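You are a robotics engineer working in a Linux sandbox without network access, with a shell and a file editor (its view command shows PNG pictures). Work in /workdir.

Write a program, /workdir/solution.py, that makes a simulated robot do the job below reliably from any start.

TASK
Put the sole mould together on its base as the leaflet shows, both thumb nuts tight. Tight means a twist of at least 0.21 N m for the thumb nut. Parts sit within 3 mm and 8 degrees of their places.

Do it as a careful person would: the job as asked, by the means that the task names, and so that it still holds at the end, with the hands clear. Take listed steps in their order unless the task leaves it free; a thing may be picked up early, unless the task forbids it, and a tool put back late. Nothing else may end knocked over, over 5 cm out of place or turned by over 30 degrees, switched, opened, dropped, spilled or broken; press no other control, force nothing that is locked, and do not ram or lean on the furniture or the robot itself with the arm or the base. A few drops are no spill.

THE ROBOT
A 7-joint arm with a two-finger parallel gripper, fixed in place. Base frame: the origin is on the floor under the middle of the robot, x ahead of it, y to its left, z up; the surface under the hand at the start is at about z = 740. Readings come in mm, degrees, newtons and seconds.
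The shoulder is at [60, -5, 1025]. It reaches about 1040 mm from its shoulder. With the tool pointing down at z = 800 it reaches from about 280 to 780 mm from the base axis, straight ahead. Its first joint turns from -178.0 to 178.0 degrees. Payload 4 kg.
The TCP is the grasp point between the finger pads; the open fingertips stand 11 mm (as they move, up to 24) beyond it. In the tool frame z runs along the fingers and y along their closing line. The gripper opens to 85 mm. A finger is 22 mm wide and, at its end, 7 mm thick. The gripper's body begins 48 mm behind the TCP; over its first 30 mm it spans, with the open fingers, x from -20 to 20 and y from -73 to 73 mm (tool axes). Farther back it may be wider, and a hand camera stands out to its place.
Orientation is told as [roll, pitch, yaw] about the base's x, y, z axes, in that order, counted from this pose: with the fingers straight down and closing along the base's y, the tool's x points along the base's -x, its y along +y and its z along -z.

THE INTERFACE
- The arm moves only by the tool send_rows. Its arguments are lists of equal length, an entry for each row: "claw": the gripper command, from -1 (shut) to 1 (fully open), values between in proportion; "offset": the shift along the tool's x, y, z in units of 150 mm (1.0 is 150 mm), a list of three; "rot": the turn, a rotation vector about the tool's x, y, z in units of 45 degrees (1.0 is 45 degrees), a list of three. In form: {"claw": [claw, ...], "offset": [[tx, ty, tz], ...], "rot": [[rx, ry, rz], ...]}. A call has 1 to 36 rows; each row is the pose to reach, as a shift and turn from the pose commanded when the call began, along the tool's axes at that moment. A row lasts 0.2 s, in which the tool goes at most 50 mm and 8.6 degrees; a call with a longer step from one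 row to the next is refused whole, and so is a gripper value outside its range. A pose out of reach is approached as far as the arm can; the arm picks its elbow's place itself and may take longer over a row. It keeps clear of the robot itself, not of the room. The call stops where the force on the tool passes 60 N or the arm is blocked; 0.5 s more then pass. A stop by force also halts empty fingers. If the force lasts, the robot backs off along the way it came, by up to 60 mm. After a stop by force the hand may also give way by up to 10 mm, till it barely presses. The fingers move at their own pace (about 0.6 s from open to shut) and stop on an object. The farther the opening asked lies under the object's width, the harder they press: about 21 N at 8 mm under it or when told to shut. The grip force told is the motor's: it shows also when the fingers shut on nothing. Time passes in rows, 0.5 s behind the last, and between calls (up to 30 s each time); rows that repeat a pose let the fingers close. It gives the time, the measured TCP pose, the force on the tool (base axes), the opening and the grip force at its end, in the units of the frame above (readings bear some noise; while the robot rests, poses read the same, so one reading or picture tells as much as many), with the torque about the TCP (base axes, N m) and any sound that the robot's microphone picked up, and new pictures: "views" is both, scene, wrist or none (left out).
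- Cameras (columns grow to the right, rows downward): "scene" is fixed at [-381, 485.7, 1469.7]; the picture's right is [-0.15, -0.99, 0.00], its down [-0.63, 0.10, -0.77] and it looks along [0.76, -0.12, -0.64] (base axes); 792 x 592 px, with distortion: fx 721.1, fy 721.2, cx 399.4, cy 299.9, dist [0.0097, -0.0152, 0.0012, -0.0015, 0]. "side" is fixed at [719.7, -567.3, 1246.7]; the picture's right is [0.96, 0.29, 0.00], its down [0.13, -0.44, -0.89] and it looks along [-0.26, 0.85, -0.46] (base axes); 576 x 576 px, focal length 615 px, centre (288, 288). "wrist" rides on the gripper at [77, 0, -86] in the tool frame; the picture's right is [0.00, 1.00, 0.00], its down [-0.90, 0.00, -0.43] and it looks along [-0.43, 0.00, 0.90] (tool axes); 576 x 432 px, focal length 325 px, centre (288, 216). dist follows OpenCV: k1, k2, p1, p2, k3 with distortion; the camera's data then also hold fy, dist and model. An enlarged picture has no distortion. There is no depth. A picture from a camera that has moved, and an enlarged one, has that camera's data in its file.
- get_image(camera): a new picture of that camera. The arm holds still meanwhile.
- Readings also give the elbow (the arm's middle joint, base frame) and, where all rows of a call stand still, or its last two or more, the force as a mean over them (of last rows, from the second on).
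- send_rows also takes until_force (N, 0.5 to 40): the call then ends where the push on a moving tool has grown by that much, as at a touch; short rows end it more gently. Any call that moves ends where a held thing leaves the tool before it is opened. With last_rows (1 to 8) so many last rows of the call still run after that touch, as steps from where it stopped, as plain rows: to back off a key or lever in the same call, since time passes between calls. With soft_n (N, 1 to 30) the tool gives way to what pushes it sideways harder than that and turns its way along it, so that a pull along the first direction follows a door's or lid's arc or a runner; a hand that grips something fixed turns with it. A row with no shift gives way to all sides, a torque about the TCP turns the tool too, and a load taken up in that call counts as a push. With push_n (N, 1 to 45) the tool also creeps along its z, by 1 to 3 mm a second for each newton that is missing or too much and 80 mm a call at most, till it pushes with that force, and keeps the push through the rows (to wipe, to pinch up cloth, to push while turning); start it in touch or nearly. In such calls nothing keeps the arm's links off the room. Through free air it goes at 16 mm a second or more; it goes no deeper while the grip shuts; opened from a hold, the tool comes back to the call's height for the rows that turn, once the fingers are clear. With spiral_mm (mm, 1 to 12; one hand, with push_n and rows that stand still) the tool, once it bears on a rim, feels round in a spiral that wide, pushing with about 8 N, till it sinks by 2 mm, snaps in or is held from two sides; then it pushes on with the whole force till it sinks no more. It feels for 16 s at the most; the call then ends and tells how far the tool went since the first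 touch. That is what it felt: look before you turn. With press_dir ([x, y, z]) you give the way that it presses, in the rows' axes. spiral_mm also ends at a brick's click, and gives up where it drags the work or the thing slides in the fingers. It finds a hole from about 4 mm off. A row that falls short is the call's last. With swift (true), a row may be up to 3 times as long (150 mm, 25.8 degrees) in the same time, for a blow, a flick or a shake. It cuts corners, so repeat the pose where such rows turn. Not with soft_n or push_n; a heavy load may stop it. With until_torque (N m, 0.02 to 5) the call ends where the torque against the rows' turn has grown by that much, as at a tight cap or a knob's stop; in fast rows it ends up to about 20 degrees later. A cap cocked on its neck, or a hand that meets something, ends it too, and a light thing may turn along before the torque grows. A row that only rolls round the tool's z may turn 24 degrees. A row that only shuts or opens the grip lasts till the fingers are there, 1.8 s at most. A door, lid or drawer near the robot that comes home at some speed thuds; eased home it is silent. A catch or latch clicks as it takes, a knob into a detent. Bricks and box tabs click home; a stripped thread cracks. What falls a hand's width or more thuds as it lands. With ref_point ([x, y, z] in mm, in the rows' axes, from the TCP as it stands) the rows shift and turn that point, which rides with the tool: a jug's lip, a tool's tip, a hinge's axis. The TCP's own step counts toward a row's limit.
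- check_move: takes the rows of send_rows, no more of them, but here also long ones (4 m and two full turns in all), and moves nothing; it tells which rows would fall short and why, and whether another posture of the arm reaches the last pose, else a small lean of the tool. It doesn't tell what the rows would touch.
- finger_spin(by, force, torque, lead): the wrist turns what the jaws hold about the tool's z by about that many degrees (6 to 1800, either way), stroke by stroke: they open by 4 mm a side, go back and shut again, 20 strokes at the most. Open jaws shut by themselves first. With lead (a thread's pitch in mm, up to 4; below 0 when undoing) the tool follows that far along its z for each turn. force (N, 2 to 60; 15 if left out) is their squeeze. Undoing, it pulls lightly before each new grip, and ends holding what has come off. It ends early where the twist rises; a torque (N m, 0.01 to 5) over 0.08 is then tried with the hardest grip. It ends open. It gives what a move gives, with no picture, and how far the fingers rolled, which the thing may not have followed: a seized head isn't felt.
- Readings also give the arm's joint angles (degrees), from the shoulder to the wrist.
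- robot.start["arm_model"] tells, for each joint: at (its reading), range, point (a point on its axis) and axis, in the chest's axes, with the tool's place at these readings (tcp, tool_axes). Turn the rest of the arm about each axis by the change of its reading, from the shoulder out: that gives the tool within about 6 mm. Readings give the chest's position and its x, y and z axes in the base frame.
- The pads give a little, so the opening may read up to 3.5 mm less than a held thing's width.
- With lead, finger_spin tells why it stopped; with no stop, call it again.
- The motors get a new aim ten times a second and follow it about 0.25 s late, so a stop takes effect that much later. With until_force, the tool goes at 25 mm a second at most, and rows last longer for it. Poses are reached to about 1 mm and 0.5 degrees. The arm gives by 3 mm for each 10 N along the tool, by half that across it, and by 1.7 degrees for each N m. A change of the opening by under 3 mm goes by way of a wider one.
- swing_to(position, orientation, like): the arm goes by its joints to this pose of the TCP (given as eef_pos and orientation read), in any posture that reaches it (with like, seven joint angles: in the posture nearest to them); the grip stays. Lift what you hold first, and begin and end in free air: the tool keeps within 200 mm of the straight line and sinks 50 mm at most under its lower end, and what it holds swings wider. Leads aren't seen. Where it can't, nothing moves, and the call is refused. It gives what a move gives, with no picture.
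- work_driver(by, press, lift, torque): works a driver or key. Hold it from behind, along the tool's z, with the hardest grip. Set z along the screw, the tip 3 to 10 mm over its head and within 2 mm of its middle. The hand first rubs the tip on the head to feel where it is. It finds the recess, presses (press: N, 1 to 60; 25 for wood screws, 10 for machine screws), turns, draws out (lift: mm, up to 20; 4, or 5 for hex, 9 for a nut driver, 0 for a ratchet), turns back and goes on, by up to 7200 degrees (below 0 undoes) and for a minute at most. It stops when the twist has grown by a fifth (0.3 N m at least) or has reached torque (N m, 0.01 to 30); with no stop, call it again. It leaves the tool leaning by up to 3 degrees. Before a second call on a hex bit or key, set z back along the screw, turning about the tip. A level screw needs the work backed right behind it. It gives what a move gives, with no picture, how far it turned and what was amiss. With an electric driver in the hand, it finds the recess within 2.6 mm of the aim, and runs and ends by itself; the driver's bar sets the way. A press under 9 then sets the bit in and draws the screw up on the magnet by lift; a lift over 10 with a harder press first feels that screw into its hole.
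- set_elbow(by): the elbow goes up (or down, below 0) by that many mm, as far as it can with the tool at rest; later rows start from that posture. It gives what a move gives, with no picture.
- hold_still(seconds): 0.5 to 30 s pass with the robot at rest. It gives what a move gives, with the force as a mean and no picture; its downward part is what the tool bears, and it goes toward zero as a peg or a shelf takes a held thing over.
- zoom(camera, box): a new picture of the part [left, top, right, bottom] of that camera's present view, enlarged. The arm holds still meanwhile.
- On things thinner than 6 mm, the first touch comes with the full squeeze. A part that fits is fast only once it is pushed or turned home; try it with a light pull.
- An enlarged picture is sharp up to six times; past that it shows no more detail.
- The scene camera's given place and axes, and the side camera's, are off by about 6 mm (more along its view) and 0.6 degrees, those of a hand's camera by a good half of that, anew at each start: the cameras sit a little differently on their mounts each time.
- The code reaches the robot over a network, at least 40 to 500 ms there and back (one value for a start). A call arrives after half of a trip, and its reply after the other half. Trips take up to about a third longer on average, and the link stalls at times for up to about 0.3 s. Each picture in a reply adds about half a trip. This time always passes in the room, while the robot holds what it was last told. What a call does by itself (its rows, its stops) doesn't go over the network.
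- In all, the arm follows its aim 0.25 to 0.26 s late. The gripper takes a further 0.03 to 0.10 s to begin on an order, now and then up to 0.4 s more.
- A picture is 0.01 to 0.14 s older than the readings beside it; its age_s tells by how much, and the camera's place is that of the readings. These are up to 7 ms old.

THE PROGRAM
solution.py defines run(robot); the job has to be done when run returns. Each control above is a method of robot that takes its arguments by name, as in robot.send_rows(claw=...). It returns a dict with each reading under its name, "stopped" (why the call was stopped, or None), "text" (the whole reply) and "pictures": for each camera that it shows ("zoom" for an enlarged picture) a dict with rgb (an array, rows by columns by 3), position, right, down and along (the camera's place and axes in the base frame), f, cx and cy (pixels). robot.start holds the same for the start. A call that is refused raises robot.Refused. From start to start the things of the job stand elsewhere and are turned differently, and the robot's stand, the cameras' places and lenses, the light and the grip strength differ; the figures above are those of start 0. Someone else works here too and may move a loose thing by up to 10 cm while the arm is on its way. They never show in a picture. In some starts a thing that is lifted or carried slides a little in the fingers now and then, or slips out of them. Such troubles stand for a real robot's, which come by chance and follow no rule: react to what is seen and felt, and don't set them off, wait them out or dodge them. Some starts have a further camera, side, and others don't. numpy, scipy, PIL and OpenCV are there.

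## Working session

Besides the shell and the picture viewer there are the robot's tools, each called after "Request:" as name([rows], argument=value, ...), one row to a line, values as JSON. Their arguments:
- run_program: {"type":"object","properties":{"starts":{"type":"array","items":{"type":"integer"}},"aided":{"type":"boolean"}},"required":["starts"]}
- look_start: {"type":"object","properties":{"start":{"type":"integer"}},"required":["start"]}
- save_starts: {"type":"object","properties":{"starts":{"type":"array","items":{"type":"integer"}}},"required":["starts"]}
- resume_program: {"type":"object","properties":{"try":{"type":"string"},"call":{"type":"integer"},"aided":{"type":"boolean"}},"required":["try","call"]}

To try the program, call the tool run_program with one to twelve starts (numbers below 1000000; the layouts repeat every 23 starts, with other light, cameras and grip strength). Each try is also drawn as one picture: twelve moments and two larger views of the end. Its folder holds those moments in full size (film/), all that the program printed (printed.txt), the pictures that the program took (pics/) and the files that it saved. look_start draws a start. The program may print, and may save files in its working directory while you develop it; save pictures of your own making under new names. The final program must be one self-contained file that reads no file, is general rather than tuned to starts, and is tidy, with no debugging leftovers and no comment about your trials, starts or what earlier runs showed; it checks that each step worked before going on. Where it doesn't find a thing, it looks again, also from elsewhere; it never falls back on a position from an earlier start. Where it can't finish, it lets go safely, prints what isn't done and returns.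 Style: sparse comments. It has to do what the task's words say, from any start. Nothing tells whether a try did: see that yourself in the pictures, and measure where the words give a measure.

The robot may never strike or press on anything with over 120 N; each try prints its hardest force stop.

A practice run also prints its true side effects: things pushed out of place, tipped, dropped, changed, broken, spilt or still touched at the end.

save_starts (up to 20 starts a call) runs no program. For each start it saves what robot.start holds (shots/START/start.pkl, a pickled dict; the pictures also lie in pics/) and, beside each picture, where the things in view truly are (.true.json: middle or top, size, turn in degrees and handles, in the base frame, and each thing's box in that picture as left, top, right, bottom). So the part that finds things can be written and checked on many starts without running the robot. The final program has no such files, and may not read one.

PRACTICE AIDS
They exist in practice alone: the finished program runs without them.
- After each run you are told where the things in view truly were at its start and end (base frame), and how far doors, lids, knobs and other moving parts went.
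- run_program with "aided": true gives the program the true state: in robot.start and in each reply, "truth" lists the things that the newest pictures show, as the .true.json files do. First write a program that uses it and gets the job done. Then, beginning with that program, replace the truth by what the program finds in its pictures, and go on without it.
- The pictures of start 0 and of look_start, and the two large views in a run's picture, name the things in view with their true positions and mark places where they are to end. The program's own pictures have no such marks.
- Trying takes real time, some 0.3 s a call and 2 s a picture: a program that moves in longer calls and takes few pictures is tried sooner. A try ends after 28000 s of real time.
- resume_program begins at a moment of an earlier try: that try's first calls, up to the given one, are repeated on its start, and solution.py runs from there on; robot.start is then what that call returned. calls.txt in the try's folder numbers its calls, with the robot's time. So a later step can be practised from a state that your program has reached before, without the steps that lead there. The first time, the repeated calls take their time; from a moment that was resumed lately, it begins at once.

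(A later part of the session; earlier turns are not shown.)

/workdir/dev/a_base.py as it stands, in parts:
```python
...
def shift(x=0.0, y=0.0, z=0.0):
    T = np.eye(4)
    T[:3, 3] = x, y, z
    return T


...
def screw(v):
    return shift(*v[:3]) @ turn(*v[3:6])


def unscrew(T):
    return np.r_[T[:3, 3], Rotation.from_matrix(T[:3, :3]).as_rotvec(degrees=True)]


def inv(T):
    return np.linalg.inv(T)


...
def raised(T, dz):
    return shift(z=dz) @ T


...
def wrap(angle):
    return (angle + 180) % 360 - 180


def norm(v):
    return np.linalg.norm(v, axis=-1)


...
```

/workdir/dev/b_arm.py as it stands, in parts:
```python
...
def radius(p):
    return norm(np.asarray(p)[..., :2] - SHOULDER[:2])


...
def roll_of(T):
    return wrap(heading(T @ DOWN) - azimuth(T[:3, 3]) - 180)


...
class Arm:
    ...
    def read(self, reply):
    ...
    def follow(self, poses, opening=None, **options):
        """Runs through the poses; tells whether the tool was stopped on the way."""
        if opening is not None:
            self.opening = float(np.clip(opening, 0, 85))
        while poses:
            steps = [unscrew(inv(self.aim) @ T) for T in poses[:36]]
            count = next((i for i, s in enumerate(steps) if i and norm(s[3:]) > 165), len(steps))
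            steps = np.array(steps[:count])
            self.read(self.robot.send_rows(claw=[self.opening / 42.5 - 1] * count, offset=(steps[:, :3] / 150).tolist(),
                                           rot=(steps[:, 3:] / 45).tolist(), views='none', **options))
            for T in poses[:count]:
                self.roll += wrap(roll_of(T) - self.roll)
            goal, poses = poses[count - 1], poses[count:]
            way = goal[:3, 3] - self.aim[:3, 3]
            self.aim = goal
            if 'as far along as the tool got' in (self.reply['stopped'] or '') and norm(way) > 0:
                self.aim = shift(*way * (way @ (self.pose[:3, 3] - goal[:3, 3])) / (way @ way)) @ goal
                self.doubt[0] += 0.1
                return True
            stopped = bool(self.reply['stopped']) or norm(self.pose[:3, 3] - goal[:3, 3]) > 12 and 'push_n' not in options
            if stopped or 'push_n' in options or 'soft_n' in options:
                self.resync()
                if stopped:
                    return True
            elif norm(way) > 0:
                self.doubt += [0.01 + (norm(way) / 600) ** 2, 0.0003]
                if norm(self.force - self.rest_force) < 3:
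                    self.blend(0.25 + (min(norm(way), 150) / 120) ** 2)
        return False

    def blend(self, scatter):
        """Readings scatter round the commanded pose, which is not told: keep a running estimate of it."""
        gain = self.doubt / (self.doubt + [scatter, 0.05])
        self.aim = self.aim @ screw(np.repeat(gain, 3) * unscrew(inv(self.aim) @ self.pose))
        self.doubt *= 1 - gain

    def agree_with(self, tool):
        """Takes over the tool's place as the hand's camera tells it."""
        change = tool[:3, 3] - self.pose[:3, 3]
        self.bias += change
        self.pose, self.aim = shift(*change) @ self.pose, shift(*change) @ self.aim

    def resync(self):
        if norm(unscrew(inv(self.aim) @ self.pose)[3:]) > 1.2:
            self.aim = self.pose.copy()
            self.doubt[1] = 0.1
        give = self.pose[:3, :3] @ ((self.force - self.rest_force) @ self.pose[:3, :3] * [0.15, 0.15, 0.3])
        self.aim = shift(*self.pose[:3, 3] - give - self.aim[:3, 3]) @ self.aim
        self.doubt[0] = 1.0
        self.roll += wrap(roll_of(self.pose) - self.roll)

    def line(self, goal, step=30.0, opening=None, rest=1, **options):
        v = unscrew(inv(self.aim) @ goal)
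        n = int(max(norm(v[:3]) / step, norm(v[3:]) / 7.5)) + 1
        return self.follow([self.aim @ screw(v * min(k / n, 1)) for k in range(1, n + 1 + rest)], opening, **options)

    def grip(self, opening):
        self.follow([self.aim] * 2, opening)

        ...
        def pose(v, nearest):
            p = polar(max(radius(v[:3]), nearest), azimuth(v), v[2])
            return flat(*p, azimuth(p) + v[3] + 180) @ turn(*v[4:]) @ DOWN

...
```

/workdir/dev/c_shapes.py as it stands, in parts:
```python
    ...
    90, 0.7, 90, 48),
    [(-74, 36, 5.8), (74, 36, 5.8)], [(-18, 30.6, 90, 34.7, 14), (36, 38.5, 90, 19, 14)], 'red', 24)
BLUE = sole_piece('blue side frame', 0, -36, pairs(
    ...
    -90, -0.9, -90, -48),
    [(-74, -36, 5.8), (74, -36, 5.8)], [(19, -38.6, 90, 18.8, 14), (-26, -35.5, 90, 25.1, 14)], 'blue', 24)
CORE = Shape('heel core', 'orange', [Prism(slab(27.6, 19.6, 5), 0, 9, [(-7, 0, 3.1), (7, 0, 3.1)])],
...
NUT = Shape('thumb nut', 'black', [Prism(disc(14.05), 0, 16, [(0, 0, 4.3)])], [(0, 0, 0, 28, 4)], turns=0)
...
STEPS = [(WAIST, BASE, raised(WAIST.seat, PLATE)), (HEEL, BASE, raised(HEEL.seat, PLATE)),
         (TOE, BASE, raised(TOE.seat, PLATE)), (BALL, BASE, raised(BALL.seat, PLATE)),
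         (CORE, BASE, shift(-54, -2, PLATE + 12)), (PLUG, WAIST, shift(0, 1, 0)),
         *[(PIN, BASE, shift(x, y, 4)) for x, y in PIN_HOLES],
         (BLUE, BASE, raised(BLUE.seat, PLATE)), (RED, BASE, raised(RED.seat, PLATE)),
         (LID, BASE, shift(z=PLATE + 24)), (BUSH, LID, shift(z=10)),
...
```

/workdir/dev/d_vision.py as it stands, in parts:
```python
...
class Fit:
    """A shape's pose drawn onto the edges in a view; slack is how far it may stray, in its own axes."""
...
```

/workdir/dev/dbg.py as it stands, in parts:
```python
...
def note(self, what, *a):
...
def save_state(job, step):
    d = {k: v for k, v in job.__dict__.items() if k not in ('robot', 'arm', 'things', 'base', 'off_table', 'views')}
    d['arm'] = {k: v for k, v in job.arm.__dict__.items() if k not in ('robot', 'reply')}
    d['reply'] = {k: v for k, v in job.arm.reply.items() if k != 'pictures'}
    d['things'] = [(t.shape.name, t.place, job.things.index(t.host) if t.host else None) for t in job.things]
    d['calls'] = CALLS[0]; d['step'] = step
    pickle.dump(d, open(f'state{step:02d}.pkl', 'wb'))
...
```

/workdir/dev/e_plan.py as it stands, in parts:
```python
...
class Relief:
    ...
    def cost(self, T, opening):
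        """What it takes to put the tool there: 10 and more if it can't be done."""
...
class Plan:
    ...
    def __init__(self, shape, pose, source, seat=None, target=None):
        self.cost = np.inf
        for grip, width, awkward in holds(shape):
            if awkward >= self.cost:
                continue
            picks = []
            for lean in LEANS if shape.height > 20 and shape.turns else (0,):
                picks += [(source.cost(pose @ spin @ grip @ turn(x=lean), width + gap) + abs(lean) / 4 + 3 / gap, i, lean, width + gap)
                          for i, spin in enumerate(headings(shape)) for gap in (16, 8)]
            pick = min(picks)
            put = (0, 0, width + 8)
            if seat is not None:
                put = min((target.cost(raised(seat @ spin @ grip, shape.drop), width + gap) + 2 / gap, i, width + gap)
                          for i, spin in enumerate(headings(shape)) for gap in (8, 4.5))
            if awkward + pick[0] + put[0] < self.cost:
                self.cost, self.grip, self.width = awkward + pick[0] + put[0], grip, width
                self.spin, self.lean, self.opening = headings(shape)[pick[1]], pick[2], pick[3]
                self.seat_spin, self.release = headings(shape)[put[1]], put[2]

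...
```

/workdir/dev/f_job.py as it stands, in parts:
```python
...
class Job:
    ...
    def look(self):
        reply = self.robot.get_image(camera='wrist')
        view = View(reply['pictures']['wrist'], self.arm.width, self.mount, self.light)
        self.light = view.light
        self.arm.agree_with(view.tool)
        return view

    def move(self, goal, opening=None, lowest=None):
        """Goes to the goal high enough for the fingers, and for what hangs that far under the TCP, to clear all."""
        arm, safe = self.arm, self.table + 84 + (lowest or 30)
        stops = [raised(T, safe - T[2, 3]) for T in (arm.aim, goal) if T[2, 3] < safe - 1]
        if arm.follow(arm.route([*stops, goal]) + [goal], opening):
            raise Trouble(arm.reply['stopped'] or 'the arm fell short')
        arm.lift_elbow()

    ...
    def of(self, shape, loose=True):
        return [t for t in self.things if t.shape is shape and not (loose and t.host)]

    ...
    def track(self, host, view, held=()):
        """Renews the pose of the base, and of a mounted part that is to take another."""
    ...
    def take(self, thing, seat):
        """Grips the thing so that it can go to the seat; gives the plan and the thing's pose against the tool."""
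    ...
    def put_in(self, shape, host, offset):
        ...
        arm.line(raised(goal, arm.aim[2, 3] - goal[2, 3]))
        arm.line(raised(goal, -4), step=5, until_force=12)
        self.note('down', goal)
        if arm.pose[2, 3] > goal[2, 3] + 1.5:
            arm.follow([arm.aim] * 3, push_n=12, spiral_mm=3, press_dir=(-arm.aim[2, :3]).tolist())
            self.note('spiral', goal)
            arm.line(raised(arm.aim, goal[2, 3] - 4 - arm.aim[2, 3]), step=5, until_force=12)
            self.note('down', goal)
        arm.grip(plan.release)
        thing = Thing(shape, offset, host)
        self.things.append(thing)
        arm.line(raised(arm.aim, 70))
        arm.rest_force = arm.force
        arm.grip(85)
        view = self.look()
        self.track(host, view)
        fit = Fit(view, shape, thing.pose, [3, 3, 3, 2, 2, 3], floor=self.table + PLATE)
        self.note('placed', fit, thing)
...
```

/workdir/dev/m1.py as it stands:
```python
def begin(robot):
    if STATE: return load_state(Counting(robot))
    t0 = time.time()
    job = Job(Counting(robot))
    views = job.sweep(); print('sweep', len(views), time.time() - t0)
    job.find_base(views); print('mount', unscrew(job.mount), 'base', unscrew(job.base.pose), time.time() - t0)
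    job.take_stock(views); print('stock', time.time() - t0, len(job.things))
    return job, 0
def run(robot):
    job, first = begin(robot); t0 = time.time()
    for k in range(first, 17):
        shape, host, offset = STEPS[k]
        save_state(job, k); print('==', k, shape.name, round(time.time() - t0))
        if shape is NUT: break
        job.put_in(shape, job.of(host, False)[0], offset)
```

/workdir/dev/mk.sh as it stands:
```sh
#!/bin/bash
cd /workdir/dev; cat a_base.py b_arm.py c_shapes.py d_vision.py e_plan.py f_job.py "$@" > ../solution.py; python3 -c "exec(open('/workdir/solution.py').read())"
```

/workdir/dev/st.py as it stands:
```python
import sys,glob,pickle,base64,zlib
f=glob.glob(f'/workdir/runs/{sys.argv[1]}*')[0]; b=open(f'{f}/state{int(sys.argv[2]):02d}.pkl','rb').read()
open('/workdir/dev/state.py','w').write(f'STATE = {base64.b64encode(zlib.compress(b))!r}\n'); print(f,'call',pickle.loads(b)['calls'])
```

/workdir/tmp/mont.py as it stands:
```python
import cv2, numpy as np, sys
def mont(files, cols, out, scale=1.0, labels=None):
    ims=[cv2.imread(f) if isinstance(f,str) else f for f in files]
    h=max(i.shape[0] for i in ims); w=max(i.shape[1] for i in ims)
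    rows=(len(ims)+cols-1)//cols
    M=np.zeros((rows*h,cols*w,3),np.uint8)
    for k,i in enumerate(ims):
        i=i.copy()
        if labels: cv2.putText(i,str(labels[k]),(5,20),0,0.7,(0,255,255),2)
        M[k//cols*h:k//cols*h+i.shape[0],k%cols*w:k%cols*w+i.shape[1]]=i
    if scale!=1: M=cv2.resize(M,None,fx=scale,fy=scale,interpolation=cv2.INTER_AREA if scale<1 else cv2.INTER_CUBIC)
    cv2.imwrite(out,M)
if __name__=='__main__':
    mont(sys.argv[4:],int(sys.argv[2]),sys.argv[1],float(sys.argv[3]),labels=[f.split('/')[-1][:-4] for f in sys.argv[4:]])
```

```bash
cd /workdir; sed -n '/== 4/,/== 13/p' runs/013_start0/printed.txt | grep -v "base  " | cut -c1-260
```

```text
== 4 heel core 127
 83 plan    cost 0.44 w19.6 tilt 0 lean 0 open 35.6 rel 27.6
 85 seen    v27 heel core [-0.48 -0.29  0.37] [345.23 232.39 739.9 ]
 88 grip    err [ 0.54  0.1  -0.13] [-0.1  -0.    0.03] F [1.3 1.  0.4] w 20.0 21.0 t 182.9
 90 held    v28 q1.00 s0.61 [-0.4   1.    0.33  0.02 -0.27  0.06] part [-0.52 -0.99 -0.33  0.02  0.27 -0.06] F [-0.2  0.7 -0.1] [-0.04, -0.02, 0.02] w 20.0
 92 down    err [ 0.41 -0.58  5.8 ] [-0.08 -0.17 -0.13] F [ 0.2 -0.3  0.5] w 20.0 20.2 t 192.4
    ! 93 send_rows stopped in row 3: it sank and bears again, or is held from two sides; the commanded pose is now the measured one ['stopped in row 3: it sank and bears again, or is held from two sides; the commanded pose is now the measured one']
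 93 spiral  err [-1.59  0.32 -1.3 ] [ 0.22 -0.17 -0.13] F [ 1.4 -1.1  0.7] w 20.0 20.9 t 196.8
 94 down    err [-1.59  0.32 -1.3 ] [ 0.22 -0.17 -0.13] F [-0.6 -1.7  6. ] w 20.0 20.7 t 197.9
 98 placed  v29 q0.88 s1.00 [-0.39 -0.37  0.28 -0.08 -0.73  0.32]
== 5 size plug 180
 98 plan    cost 0.44 w11.8 tilt 0 lean 0 open 27.8 rel 19.8
100 seen    v30 size plug [-0.29 -0.16 -0.  ] [113.77 649.67 739.9 ]
103 grip    err [-0.19 -0.08 -0.05] [ 0.3 -0.  -0.2] F [0.7 1.4 1.8] w 12.2 21.1 t 212.9
105 held    v31 q0.87 s0.66 [ 0.03  0.76  0.38  0.04 -0.84  0.  ] part [-0.73  0.53 -0.38  0.84 -0.04  0.  ] F [ 0.7 -0.9 -0.3] [0.0, -0.02, 0.04] w 11.8
105 host    q0.92 s0.84 [-14.6   -2.73  -0.02]
107 down    err [-2.09  0.11 -0.95] [ 0.24 -0.44 -0.16] F [-1.6  0.9  8.7] w 11.8 20.9 t 222.2
111 host    q0.80 s0.79 [-15.45  -3.35  -0.01]
111 placed  v32 q0.91 s1.00 [-0.31  0.67 -2.04 -1.36 -0.4   0.  ]
== 6 guide pin 208
111 plan    cost 0.44 w10 tilt 0 lean 0 open 26 rel 18
114 seen    v33 guide pin [-0.39 -0.7  -4.03] [654.83 105.65 743.9 ]
117 grip    err [-0.47 -0.18 -0.52] [-0.1  0.  -0.1] F [ 0.8 -0.3  0. ] w 9.8 20.6 t 238.3
119 held    v34 q0.44 s0.70 [-0.04  0.77  0.25  0.21 -0.6  -0.  ] part [-0.56  0.63 -0.24  0.6  -0.21 -0.  ] F [-0.6  0.8  0.1] [0.02, -0.01, -0.01] w 9.8
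121 down    err [0.86 0.65 0.9 ] [-0.09 -0.2   0.03] F [-0.3 -2.6 10. ] w 9.8 21.2 t 247.5
125 placed  v35 q0.96 s1.00 [-0.02  0.25 -1.25 -1.07 -0.47 -0.  ]
== 7 guide pin 238
125 plan    cost 0.44 w10 tilt 0 lean 0 open 26 rel 18
127 seen    v36 guide pin [-0.36 -1.77 -4.03] [681.94  63.59 743.9 ]
130 grip    err [ 0.19 -0.33 -0.3 ] [ 0.2 -0.  -0.2] F [ 0.6  0.5 -0.7] w 9.5 20.9 t 263.6
132 held    v37 q0.53 s0.65 [-0.11 -0.24  0.26 -0.49 -0.54  0.  ] part [-0.25  0.65 -0.25  0.54  0.49 -0.  ] F [ 0.  -0.4 -0.7] [0.0, 0.02, -0.01] w 9.5
134 down    err [-0.03  0.03  0.18] [ 0.11 -0.14 -0.01] F [-1.6 -0.8  9.3] w 9.5 20.7 t 273.0
138 placed  v38 q0.91 s1.00 [-0.1  -0.22 -0.67 -1.11 -0.1   0.  ]
== 8 guide pin 268
138 plan    cost 0.44 w10 tilt 0 lean 0 open 26 rel 18
140 seen    v39 guide pin [-0.76 -1.76 -4.03] [709.7   22.49 743.9 ]
143 grip    err [-0.81  0.28 -0.02] [-0.  -0.  -0.1] F [-1.3  1.2  0.4] w 9.7 20.2 t 288.1
145 held    v40 q0.73 s0.65 [-0.01  1.43  0.21  0.51 -0.31  0.  ] part [-0.92  0.32 -0.2   0.31 -0.51 -0.  ] F [0.2 0.9 0.1] [0.02, 0.02, 0.01] w 9.7
147 down    err [-0.21  0.28  0.31] [ 0.31 -0.02  0.2 ] F [-1.   0.2  3.5] w 9.7 20.4 t 297.2
151 placed  v41 q1.00 s1.00 [ 0.02  0.12 -1.29 -1.02 -0.16 -0.  ]
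== 9 guide pin 299
151 plan    cost 0.50 w10 tilt 0 lean 0 open 26 rel 18
153 seen    v42 guide pin [-1.16 -1.64 -4.03] [737.56 -18.55 743.9 ]
156 grip    err [-0.09 -0.24  0.36] [ 0.1 -0.1  0.2] F [0.9 0.5 0.6] w 10.1 20.4 t 311.2
158 held    v43 q0.67 s0.78 [ 0.5  -0.24  0.35 -0.7  -0.78  0.  ] part [-0.47  0.28 -0.33  0.78  0.7  -0.  ] F [-0.5 -0.1 -0.5] [0.01, -0.02, -0.01] w 10.1
160 down    err [ 0.67 -0.02  1.56] [-0.1  -0.18  0.03] F [-1.  -1.   9.6] w 10.1 20.9 t 320.3
161 spiral  err [-0.03 -0.72 -0.44] [ 1.3  -0.19 -0.17] F [-0.7 -0.6  8. ] w 9.7 20.6 t 337.3
162 down    err [-0.13 -0.52 -0.44] [ 1.2  -0.08  0.02] F [-1.5 -1.9 11.3] w 9.7 21.3 t 338.4
166 placed  v44 q0.91 s1.00 [ 0.39 -0.62 -0.95 -0.9   0.02  0.  ]
== 10 blue side frame 374
166 plan    cost 0.44 w18.8 tilt 0 lean 0 open 34.8 rel 26.8
169 seen    v45 blue side frame [-0.21 -0.51 -0.24] [242.54 498.04 739.9 ]
172 grip    err [ 0.94 -0.62  0.02] [ 0.1  -0.1  -0.01] F [-1.6  0.3  0.3] w 19.5 20.8 t 357.4
174 held    v46 q0.80 s0.53 [-0.47  1.54  0.24  1.05 -0.21  0.02] part [-0.61 -0.83 -0.11  1.05  0.21 -0.02] F [-0.2  0.1 -4.3] [-0.06, -0.01, 0.04] w 19.5
176 down    err [-0.4   0.06 -0.65] [ 0.35 -0.01 -0.1 ] F [-0.1 -1.2  8.5] w 19.5 20.9 t 368.4
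180 placed  v47 q0.91 s1.00 [-0.06 -0.34 -1.19 -0.06  0.16  0.17]
== 11 red side frame 498
180 plan    cost 1.53 w19 tilt 8 lean 0 open 35 rel 27
182 seen    v48 red side frame [ 0.11  0.5  -0.2 ] [375.93 679.64 739.9 ]
185 grip    err [ 0.56 -0.55 -0.3 ] [ 0.01 -0.   -0.08] F [ 0.8 -0.2 -1.1] w 19.0 21.1 t 385.1
188 held    v49 q0.16 s0.42 [ 4.63  0.99 -0.62 -0.19 -2.26 -0.94] part [-2.87  0.62 -0.25  0.32 -2.26  0.9 ] F [-0.5 -0.2 -1. ] [0.03, 0.04, 0.04] w 19.0
190 down    err [ 0.41  0.46 36.42] [-0.16  0.04  0.08] F [ 1.6 -0.9  0.7] w 19.0 20.7 t 394.3
191 spiral  err [ 2.81  0.26 36.42] [-0.2  -0.16 -0.22] F [0.3 0.8 7.9] w 19.0 21.2 t 411.6
192 down    err [ 3.41  0.96 34.52] [-0.49 -0.26 -0.32] F [ 0.8 -0.2 -1.8] w 19.0 21.0 t 413.1
196 placed  v50 q0.09 s0.91 [ 2.26 -0.53 -0.41  0.42 -1.91 -0.71]
== 12 lid 591
196 plan    cost 1.52 w32 tilt 16 lean 0 open 48 rel 40
199 seen    v51 lid [ 0.13  0.04 -0.03] [780.28 205.57 739.9 ]
202 grip    err [ 1.35  0.04 -0.05] [ 0.03  0.2  -0.09] F [-0.8 -1.7  0.8] w 31.9 21.2 t 430.7
205 held    v52 q0.95 s0.46 [-0.42 -0.05 -0.16  0.54 -0.27  0.05] part [-0.62  0.39  0.02  0.54  0.27  0.1 ] F [-0.8 -0.3 -6.1] [-0.01, 0.02, 0.02] w 31.9
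207 down    err [ 0.92 -0.85 35.1 ] [0.69 0.43 0.24] F [0.9 0.7 2.4] w 31.9 20.8 t 438.6
208 spiral  err [ 2.52 -3.45 34.8 ] [0.36 0.13 1.01] F [0.2 2.  6.4] w 31.9 21.2 t 456.0
209 down    err [ 3.12 -3.05 33.4 ] [0.63 0.13 0.43] F [0.9 0.5 5.5] w 32.5 20.9 t 457.4
213 placed  v53 q0.11 s1.00 [ 1.86 -1.83  1.38 -5.97 -1.45  0.13]
== 13 sprue bush 654
```

View /workdir/runs/013_start0/film.png

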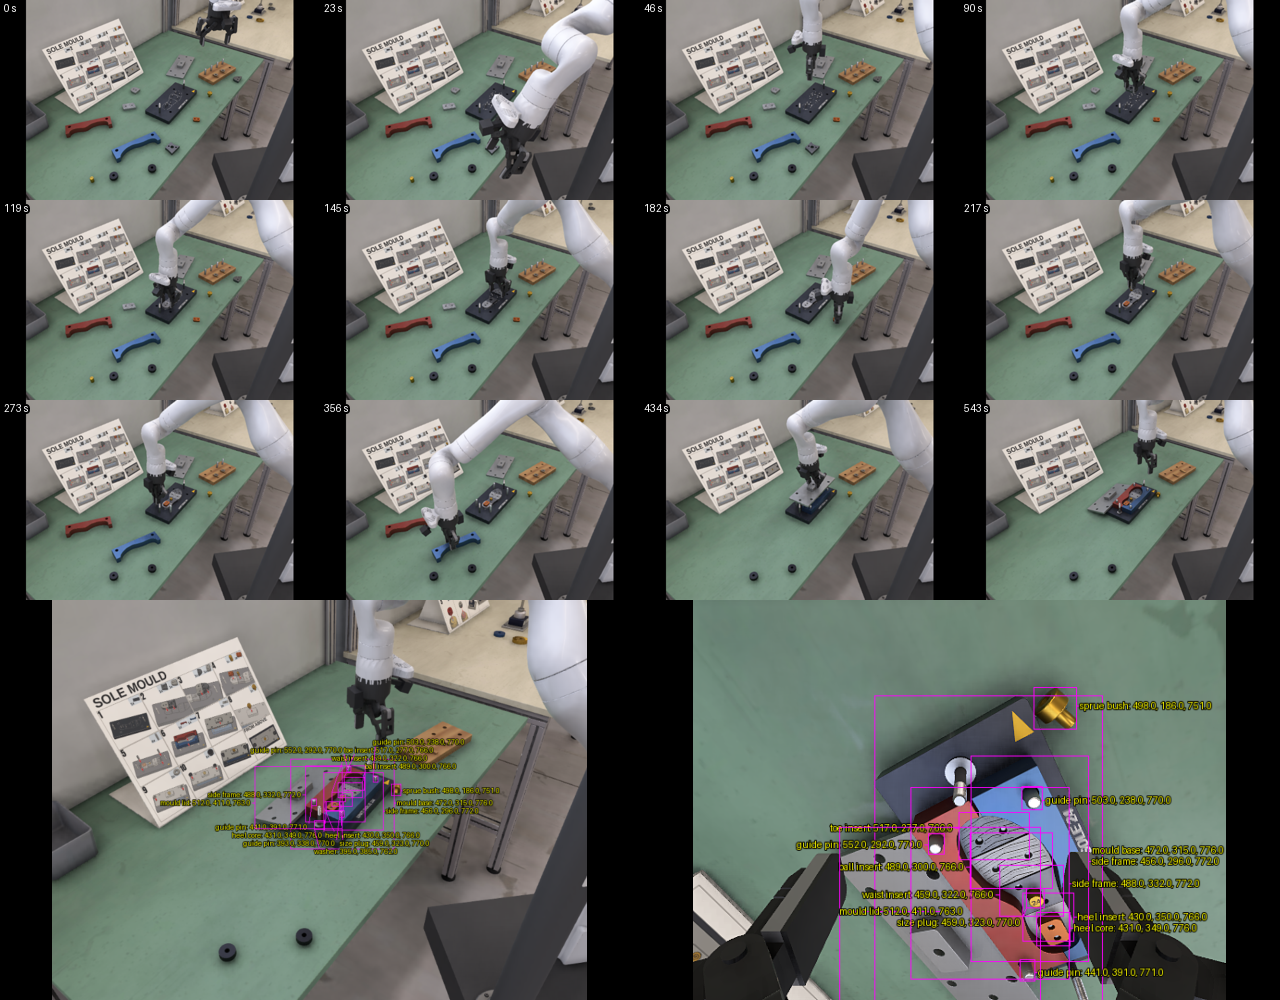

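```bash
cd /workdir/runs/013_start0; python3 ../../tmp/mont.py ../../tmp/a.png 3 0.5 d034* d037* d046* d048* d049* d050* d052* d055* d058*
```

```text
(no output)
```

View /workdir/tmp/a.png

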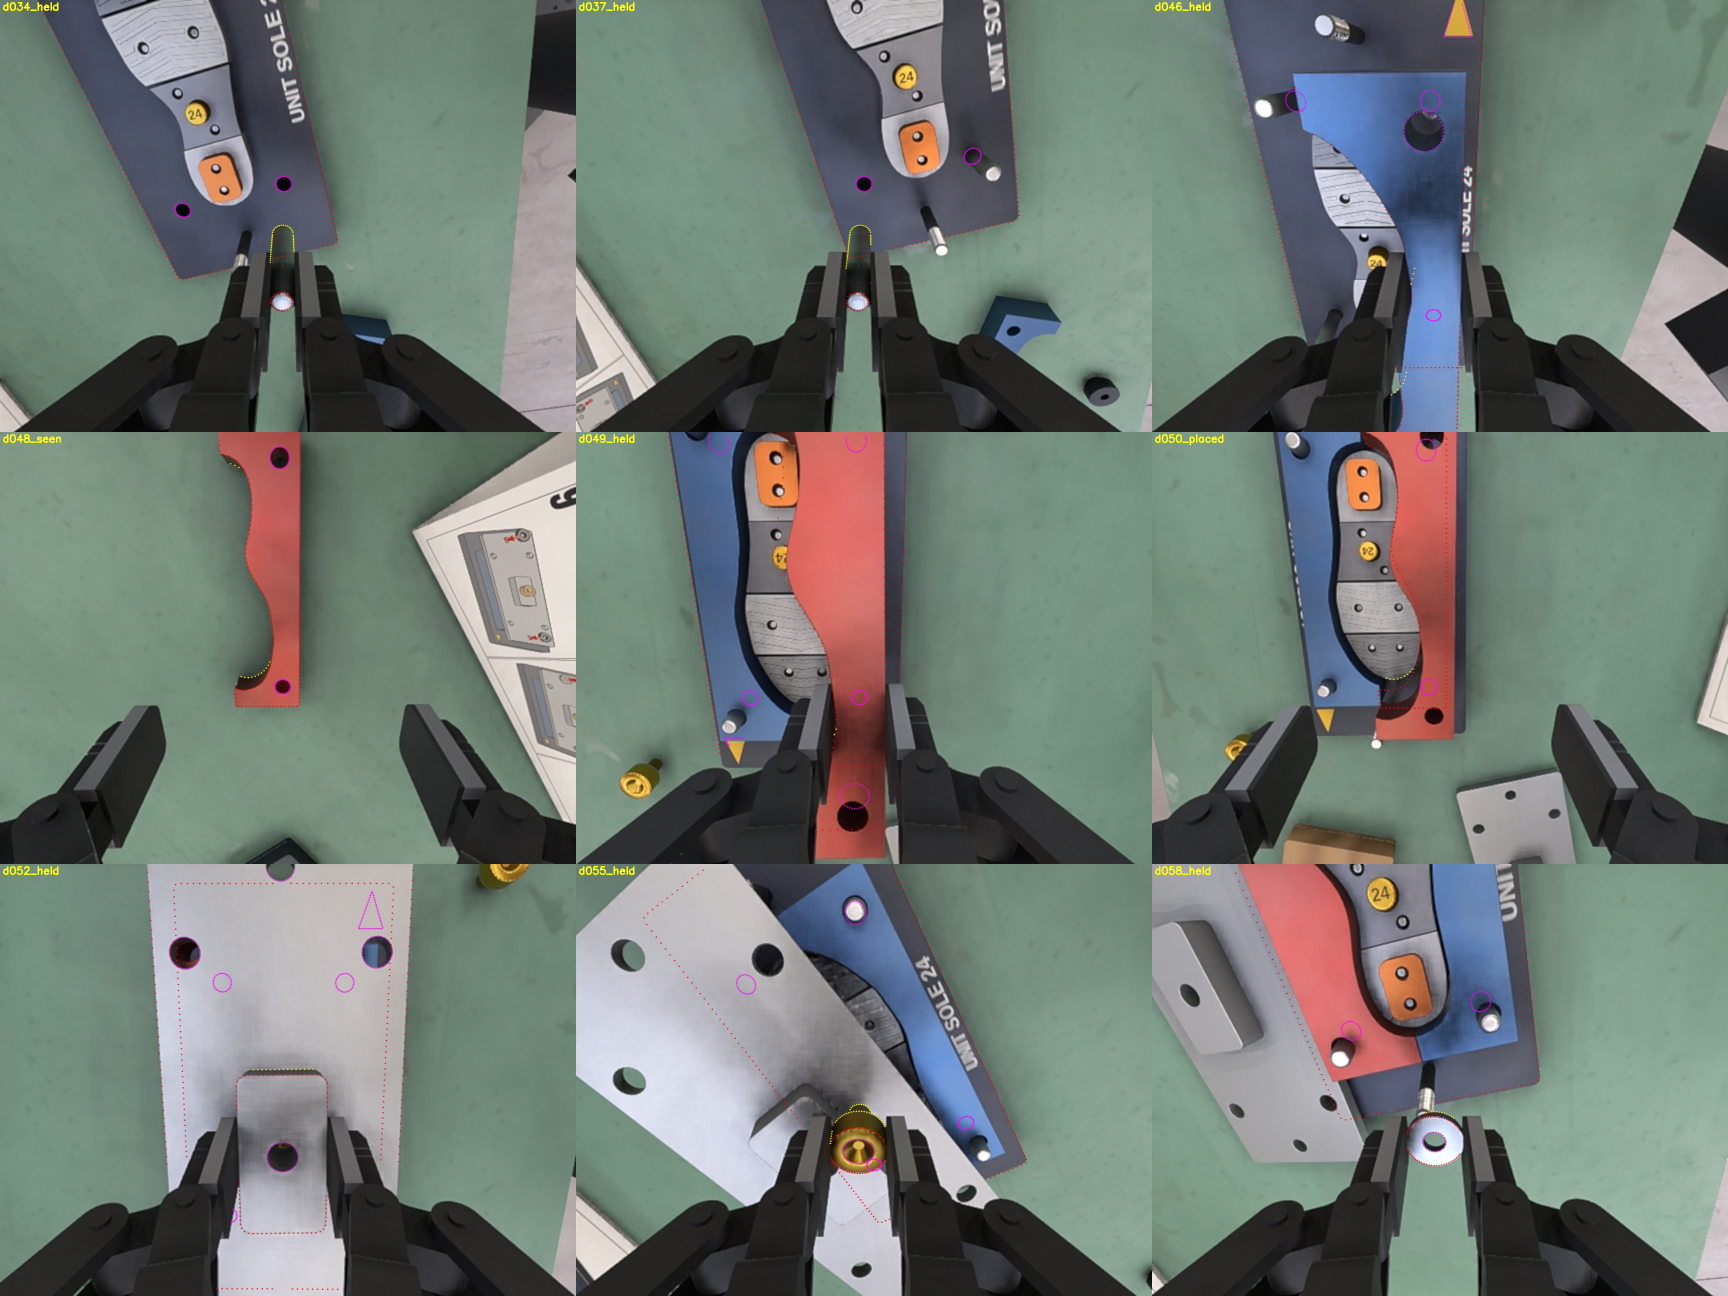

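```bash
cd /workdir/dev; python3 - <<'E'
s=open('c_shapes.py').read()
s=s.replace("[(-18, 30.6, 90, 34.7, 14), (36, 38.5, 90, 19, 14)]","[(-16, 30.65, 90, 34.7, 14.5)]")
s=s.replace("[(19, -38.6, 90, 18.8, 14), (-26, -35.5, 90, 25.1, 14)]","[(17, -38.5, 90, 19.2, 14)]")
s=s.replace("shift(x, y, 4))","shift(x, y, 4.7))")
open('c_shapes.py','w').write(s)
s=open('b_arm.py').read()
i=s.index("            stopped = bool(self.reply"); j=s.index("    def agree_with")
s=s[:i]+'''            stopped = bool(self.reply['stopped']) or norm(self.pose[:3, 3] - goal[:3, 3]) > 12 and 'push_n' not in options
            if stopped or 'push_n' in options or 'soft_n' in options:
                self.resync()
                if stopped:
                    return True
            elif norm(way) > 0 and not options:
                self.doubt += [0.01 + (norm(way) / 600) ** 2, 0.0003]
                self.blend(0.25 + (min(norm(way), 150) / 120) ** 2)
        return False

    def blend(self, variance):
        """Readings scatter round the commanded pose, which is not told: keep a running estimate of it."""
        error, scatter = unscrew(inv(self.aim) @ self.pose), np.array([variance, 0.05])
        self.doubt = np.maximum(self.doubt, norm(error.reshape(2, 3)) ** 2 / 3 - 2.5 * scatter)
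        gain = self.doubt / (self.doubt + scatter)
        self.aim = self.aim @ screw(np.repeat(gain, 3) * error)
        self.doubt *= 1 - gain

'''+s[j:]
i=s.index("    def resync"); j=s.index("    def line(")
s=s[:i]+'''    def resync(self):
        self.aim, self.doubt = self.pose.copy(), np.array([1.0, 0.1])
        self.roll += wrap(roll_of(self.pose) - self.roll)

'''+s[j:]
open('b_arm.py','w').write(s)
s=open('e_plan.py').read()
s=s.replace('''            put = (0, 0, width + 8)
            if seat is not None:
                put = min((target.cost(raised(seat @ spin @ grip, shape.drop), width + gap) + 2 / gap, i, width + gap)
                          for i, spin in enumerate(headings(shape)) for gap in (8, 4.5))
''','''            put = (0, 0, 8)
            if seat is not None:
                put = min((target.cost(raised(seat @ spin @ grip, shape.drop), width + gap - 6) + 2 / gap, i, gap)
                          for i, spin in enumerate(headings(shape)) for gap in (10, 4))
''')
open('e_plan.py','w').write(s)
s=open('f_job.py').read()
s=s.replace("        arm.grip(plan.release)\n","        arm.grip(max(arm.width, plan.width) + plan.release)\n")
open('f_job.py','w').write(s)
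E
cat > m3.py <<'E'
def nut(job, offset):
    self = job; arm = self.arm; shape = NUT; host = job.base; robot = job.robot
    thing = min(self.of(shape), key=lambda t: radius(t.pose[:3, 3]))
    plan, hold = self.take(thing, host.pose @ offset)
    self.things.remove(thing)
    offset = offset @ plan.seat_spin
    goal = host.pose @ offset @ inv(hold)
    lowest = max(goal[2, 3] - (host.pose @ offset)[2, 3], 28)
    self.move(raised(goal, self.table + 84 + lowest - goal[2, 3]), lowest=lowest)
    arm.rest_force = arm.force
    view = self.look()
    fit = Fit(view, shape, view.tool @ hold, [2, 2, 0.7, 1.5, 1.5, 3])
    self.note('held', fit, hold)
    hold = inv(view.tool) @ fit.pose
    self.track(host, view, [(shape, fit.pose)])
    goal = host.pose @ offset @ inv(hold)
    arm.line(raised(goal, arm.aim[2, 3] - goal[2, 3]))
    arm.line(raised(goal, 8), step=3, until_force=5)
    self.note('down', goal); job.goal = goal
    save_state(job, 30)
    for by in (90, 360):
        r = robot.finger_spin(by=by, force=15, torque=0.25, lead=1.25); arm.read(r); arm.resync(); print(r['text']); self.note('spin', goal)
        self.look()
def run(robot):
    job, first = begin(robot); t0 = time.time()
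    for k in range(first, 17):
        shape, host, offset = STEPS[k]
        save_state(job, k); print('==', k, shape.name, round(time.time() - t0))
        if shape is NUT: return nut(job, offset)
        job.put_in(shape, job.of(host, False)[0], offset)
E
python3 st.py 013 11; ./mk.sh dbg.py state.py m1.py m3.py
```

```text
/workdir/runs/013_start0 call 180
```

Request:
resume_program(try="013_start0", call=180)

```text
start 0: the program ran to its end; ended at 560 s after 83 calls; force stops 0; side effects: none; picture: runs/014_start0/film.png
truly, at the start (base frame, mm): mould base middle [472.0, 315.0, 776.0], turned -42.0 degrees; heel insert middle [589.0, 480.0, 746.0], turned -133.0 degrees; waist insert middle [208.0, 365.0, 746.0], turned -139.0 degrees; ball insert middle [471.0, 513.0, 746.0], turned -175.0 degrees; toe insert middle [609.0, -53.0, 746.0], turned 49.0 degrees; heel core middle [345.0, 234.0, 744.0], turned 76.0 degrees; size plug middle [114.0, 651.0, 750.0], turned -97.0 degrees; guide pin middle [655.0, 107.0, 769.0], turned -56.0 degrees; guide pin middle [683.0, 66.0, 769.0], turned -56.0 degrees; guide pin middle [711.0, 24.0, 769.0], turned -56.0 degrees; guide pin middle [739.0, -17.0, 769.0], turned -56.0 degrees; side frame middle [231.0, 495.0, 752.0], turned 112.0 degrees; side frame middle [364.0, 679.0, 752.0], turned -80.0 degrees; mould lid middle [780.0, 207.0, 752.0], turned 150.0 degrees; sprue bush middle [493.0, 132.0, 753.0], turned 55.0 degrees; washer middle [627.0, 58.0, 769.0], turned -56.0 degrees
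truly, at the end (base frame, mm): mould base middle [472.0, 315.0, 776.0], turned -42.0 degrees; heel insert middle [430.0, 350.0, 766.0], turned -42.0 degrees; waist insert middle [459.0, 322.0, 766.0], turned -42.0 degrees; ball insert middle [488.0, 300.0, 766.0], turned -42.0 degrees; toe insert middle [517.0, 277.0, 766.0], turned -42.0 degrees; heel core middle [431.0, 350.0, 776.0], turned -42.0 degrees; size plug middle [459.0, 323.0, 770.0], turned -135.0 degrees; guide pin middle [393.0, 337.0, 770.0], turned -23.0 degrees; guide pin middle [442.0, 391.0, 771.0], turned -4.0 degrees; guide pin middle [503.0, 238.0, 771.0], turned -24.0 degrees; guide pin middle [552.0, 291.0, 771.0], turned 3.0 degrees; side frame middle [228.0, 494.0, 752.0], turned 113.0 degrees; side frame middle [489.0, 333.0, 772.0], turned -42.0 degrees; mould lid middle [472.0, 313.0, 796.0], turned 138.0 degrees; sprue bush middle [472.0, 312.0, 806.0], turned 72.0 degrees; washer middle [395.0, 384.0, 794.0], turned -8.0 degrees
3 down    err [-0.43 -0.16  0.03] [ 0.22  0.14 -0.11] F [0.2 1.9 5.5] w 22.0 21.2 t 475.6
237 base    q1.00 s0.09 [-0.29 -0.27  0.02]
237 placed  v11 q0.60 s1.00 [-0.72 -0.17  0.92  1.07 -1.15 -0.  ]
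== 15 washer 83
237 plan    cost 0.39 w22 tilt 0 lean 0 open 38 rel 10
239 seen    v12 washer [-1.52 -1.48 -4.03] [660.23   6.9  767.2 ]
242 grip    err [-1.04 -0.04  1.25] [ 0.2  0.1 -0. ] F [ 1.5 -0.9  2.1] w 21.9 21.1 t 490.4
244 held    v13 q1.00 s0.75 [-0.51  1.5   0.22  0.31  0.2  -0.  ] part [-1.37  0.43 -0.22 -0.2  -0.31  0.  ] F [-0.8  0.5  0.1] [-0.02, 0.03, 0.01] w 21.9
244 base    q0.93 s0.33 [-0.86  0.75  0.06]
246 down    err [-0.06  0.74  0.11] [0.11 0.2  0.16] F [ 0.  -2.6  8.2] w 21.9 20.9 t 497.4
250 base    q0.92 s0.29 [ 0.22 -0.33  0.14]
250 placed  v14 q0.69 s1.00 [-0.02  0.72  0.25  0.74 -1.38  0.  ]
== 16 thumb nut 99
250 plan    cost 0.39 w28 tilt 0 lean 0 open 44 rel 10
252 seen    v15 thumb nut [ 0.04 -0.08 -0.  ] [127.22 448.51 739.9 ]
255 grip    err [-0.24  0.33 -0.2 ] [-0.2 -0.1  0.2] F [0.1 0.  0.4] w 27.1 20.5 t 512.6
257 held    v16 q1.00 s0.72 [-0.44  0.03  0.16 -0.67  0.44  0.  ] part [-0.35  0.23 -0.15 -0.44  0.67  0.  ] F [ 0.3  0.9 -0.8] [-0.02, 0.0, -0.01] w 27.1
257 base    q1.00 s0.08 [ 0.58 -0.1  -0.18]
259 down    err [-0.95  0.69  7.44] [-0.07  0.24 -0.07] F [-2.2 -0.6 -1.9] w 27.1 20.7 t 519.5
    ! 260 finger_spin None ['fingers rolled: 90.0']
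t: 526.9
eef_pos: [396.6, 384.5, 831.6]
orientation: [0.6, -0.3, 32.4]
contact_force: [0.4, 0.4, -0.9]
mean force: [-0.1, 0.03, -0.47]
wrist_torque: [0.01, 0.0, -0.02]
gripper_width: 41.0
grip_force: 0.1
joint angles: [71.2, 44.2, 38.2, 91.8, -32.4, 55.0, -169.5]
elbow: [164.3, 277.3, 1320.5]
chest position: [-0.1, 0.1, 1024.7]
chest axes: [[1.0, 0.0, 0.0], [0.0, 1.0, 0.0], [0.0, 0.0, 1.0]]
fingers rolled: 90.0
strokes: 2
260 spin    err [0.55 0.39 7.74] [-0.18  0.09 90.02] F [ 0.1 -0.5 -0.1] w 41.0 0.1 t 526.9
    ! 262 finger_spin None ['fingers rolled: 360.0']
t: 559.2
eef_pos: [395.7, 384.7, 830.7]
orientation: [0.4, -0.5, 32.3]
contact_force: [-0.1, -0.2, 0.6]
mean force: [0.0, -0.18, -0.14]
wrist_torque: [0.02, -0.03, 0.0]
gripper_width: 41.0
grip_force: 0.1
joint angles: [72.9, 45.0, 40.9, 92.2, -34.6, 55.5, -168.0]
elbow: [154.6, 285.3, 1320.2]
chest position: [-0.1, 0.1, 1024.7]
chest axes: [[1.0, 0.0, 0.0], [0.0, 1.0, 0.0], [0.0, 0.0, 1.0]]
fingers rolled: 360.0
strokes: 3
262 spin    err [-0.27  0.59  7.1 ] [ 0.13  0.09 90.12] F [-0.4 -1.1  1.4] w 41.0 0.1 t 559.2
```

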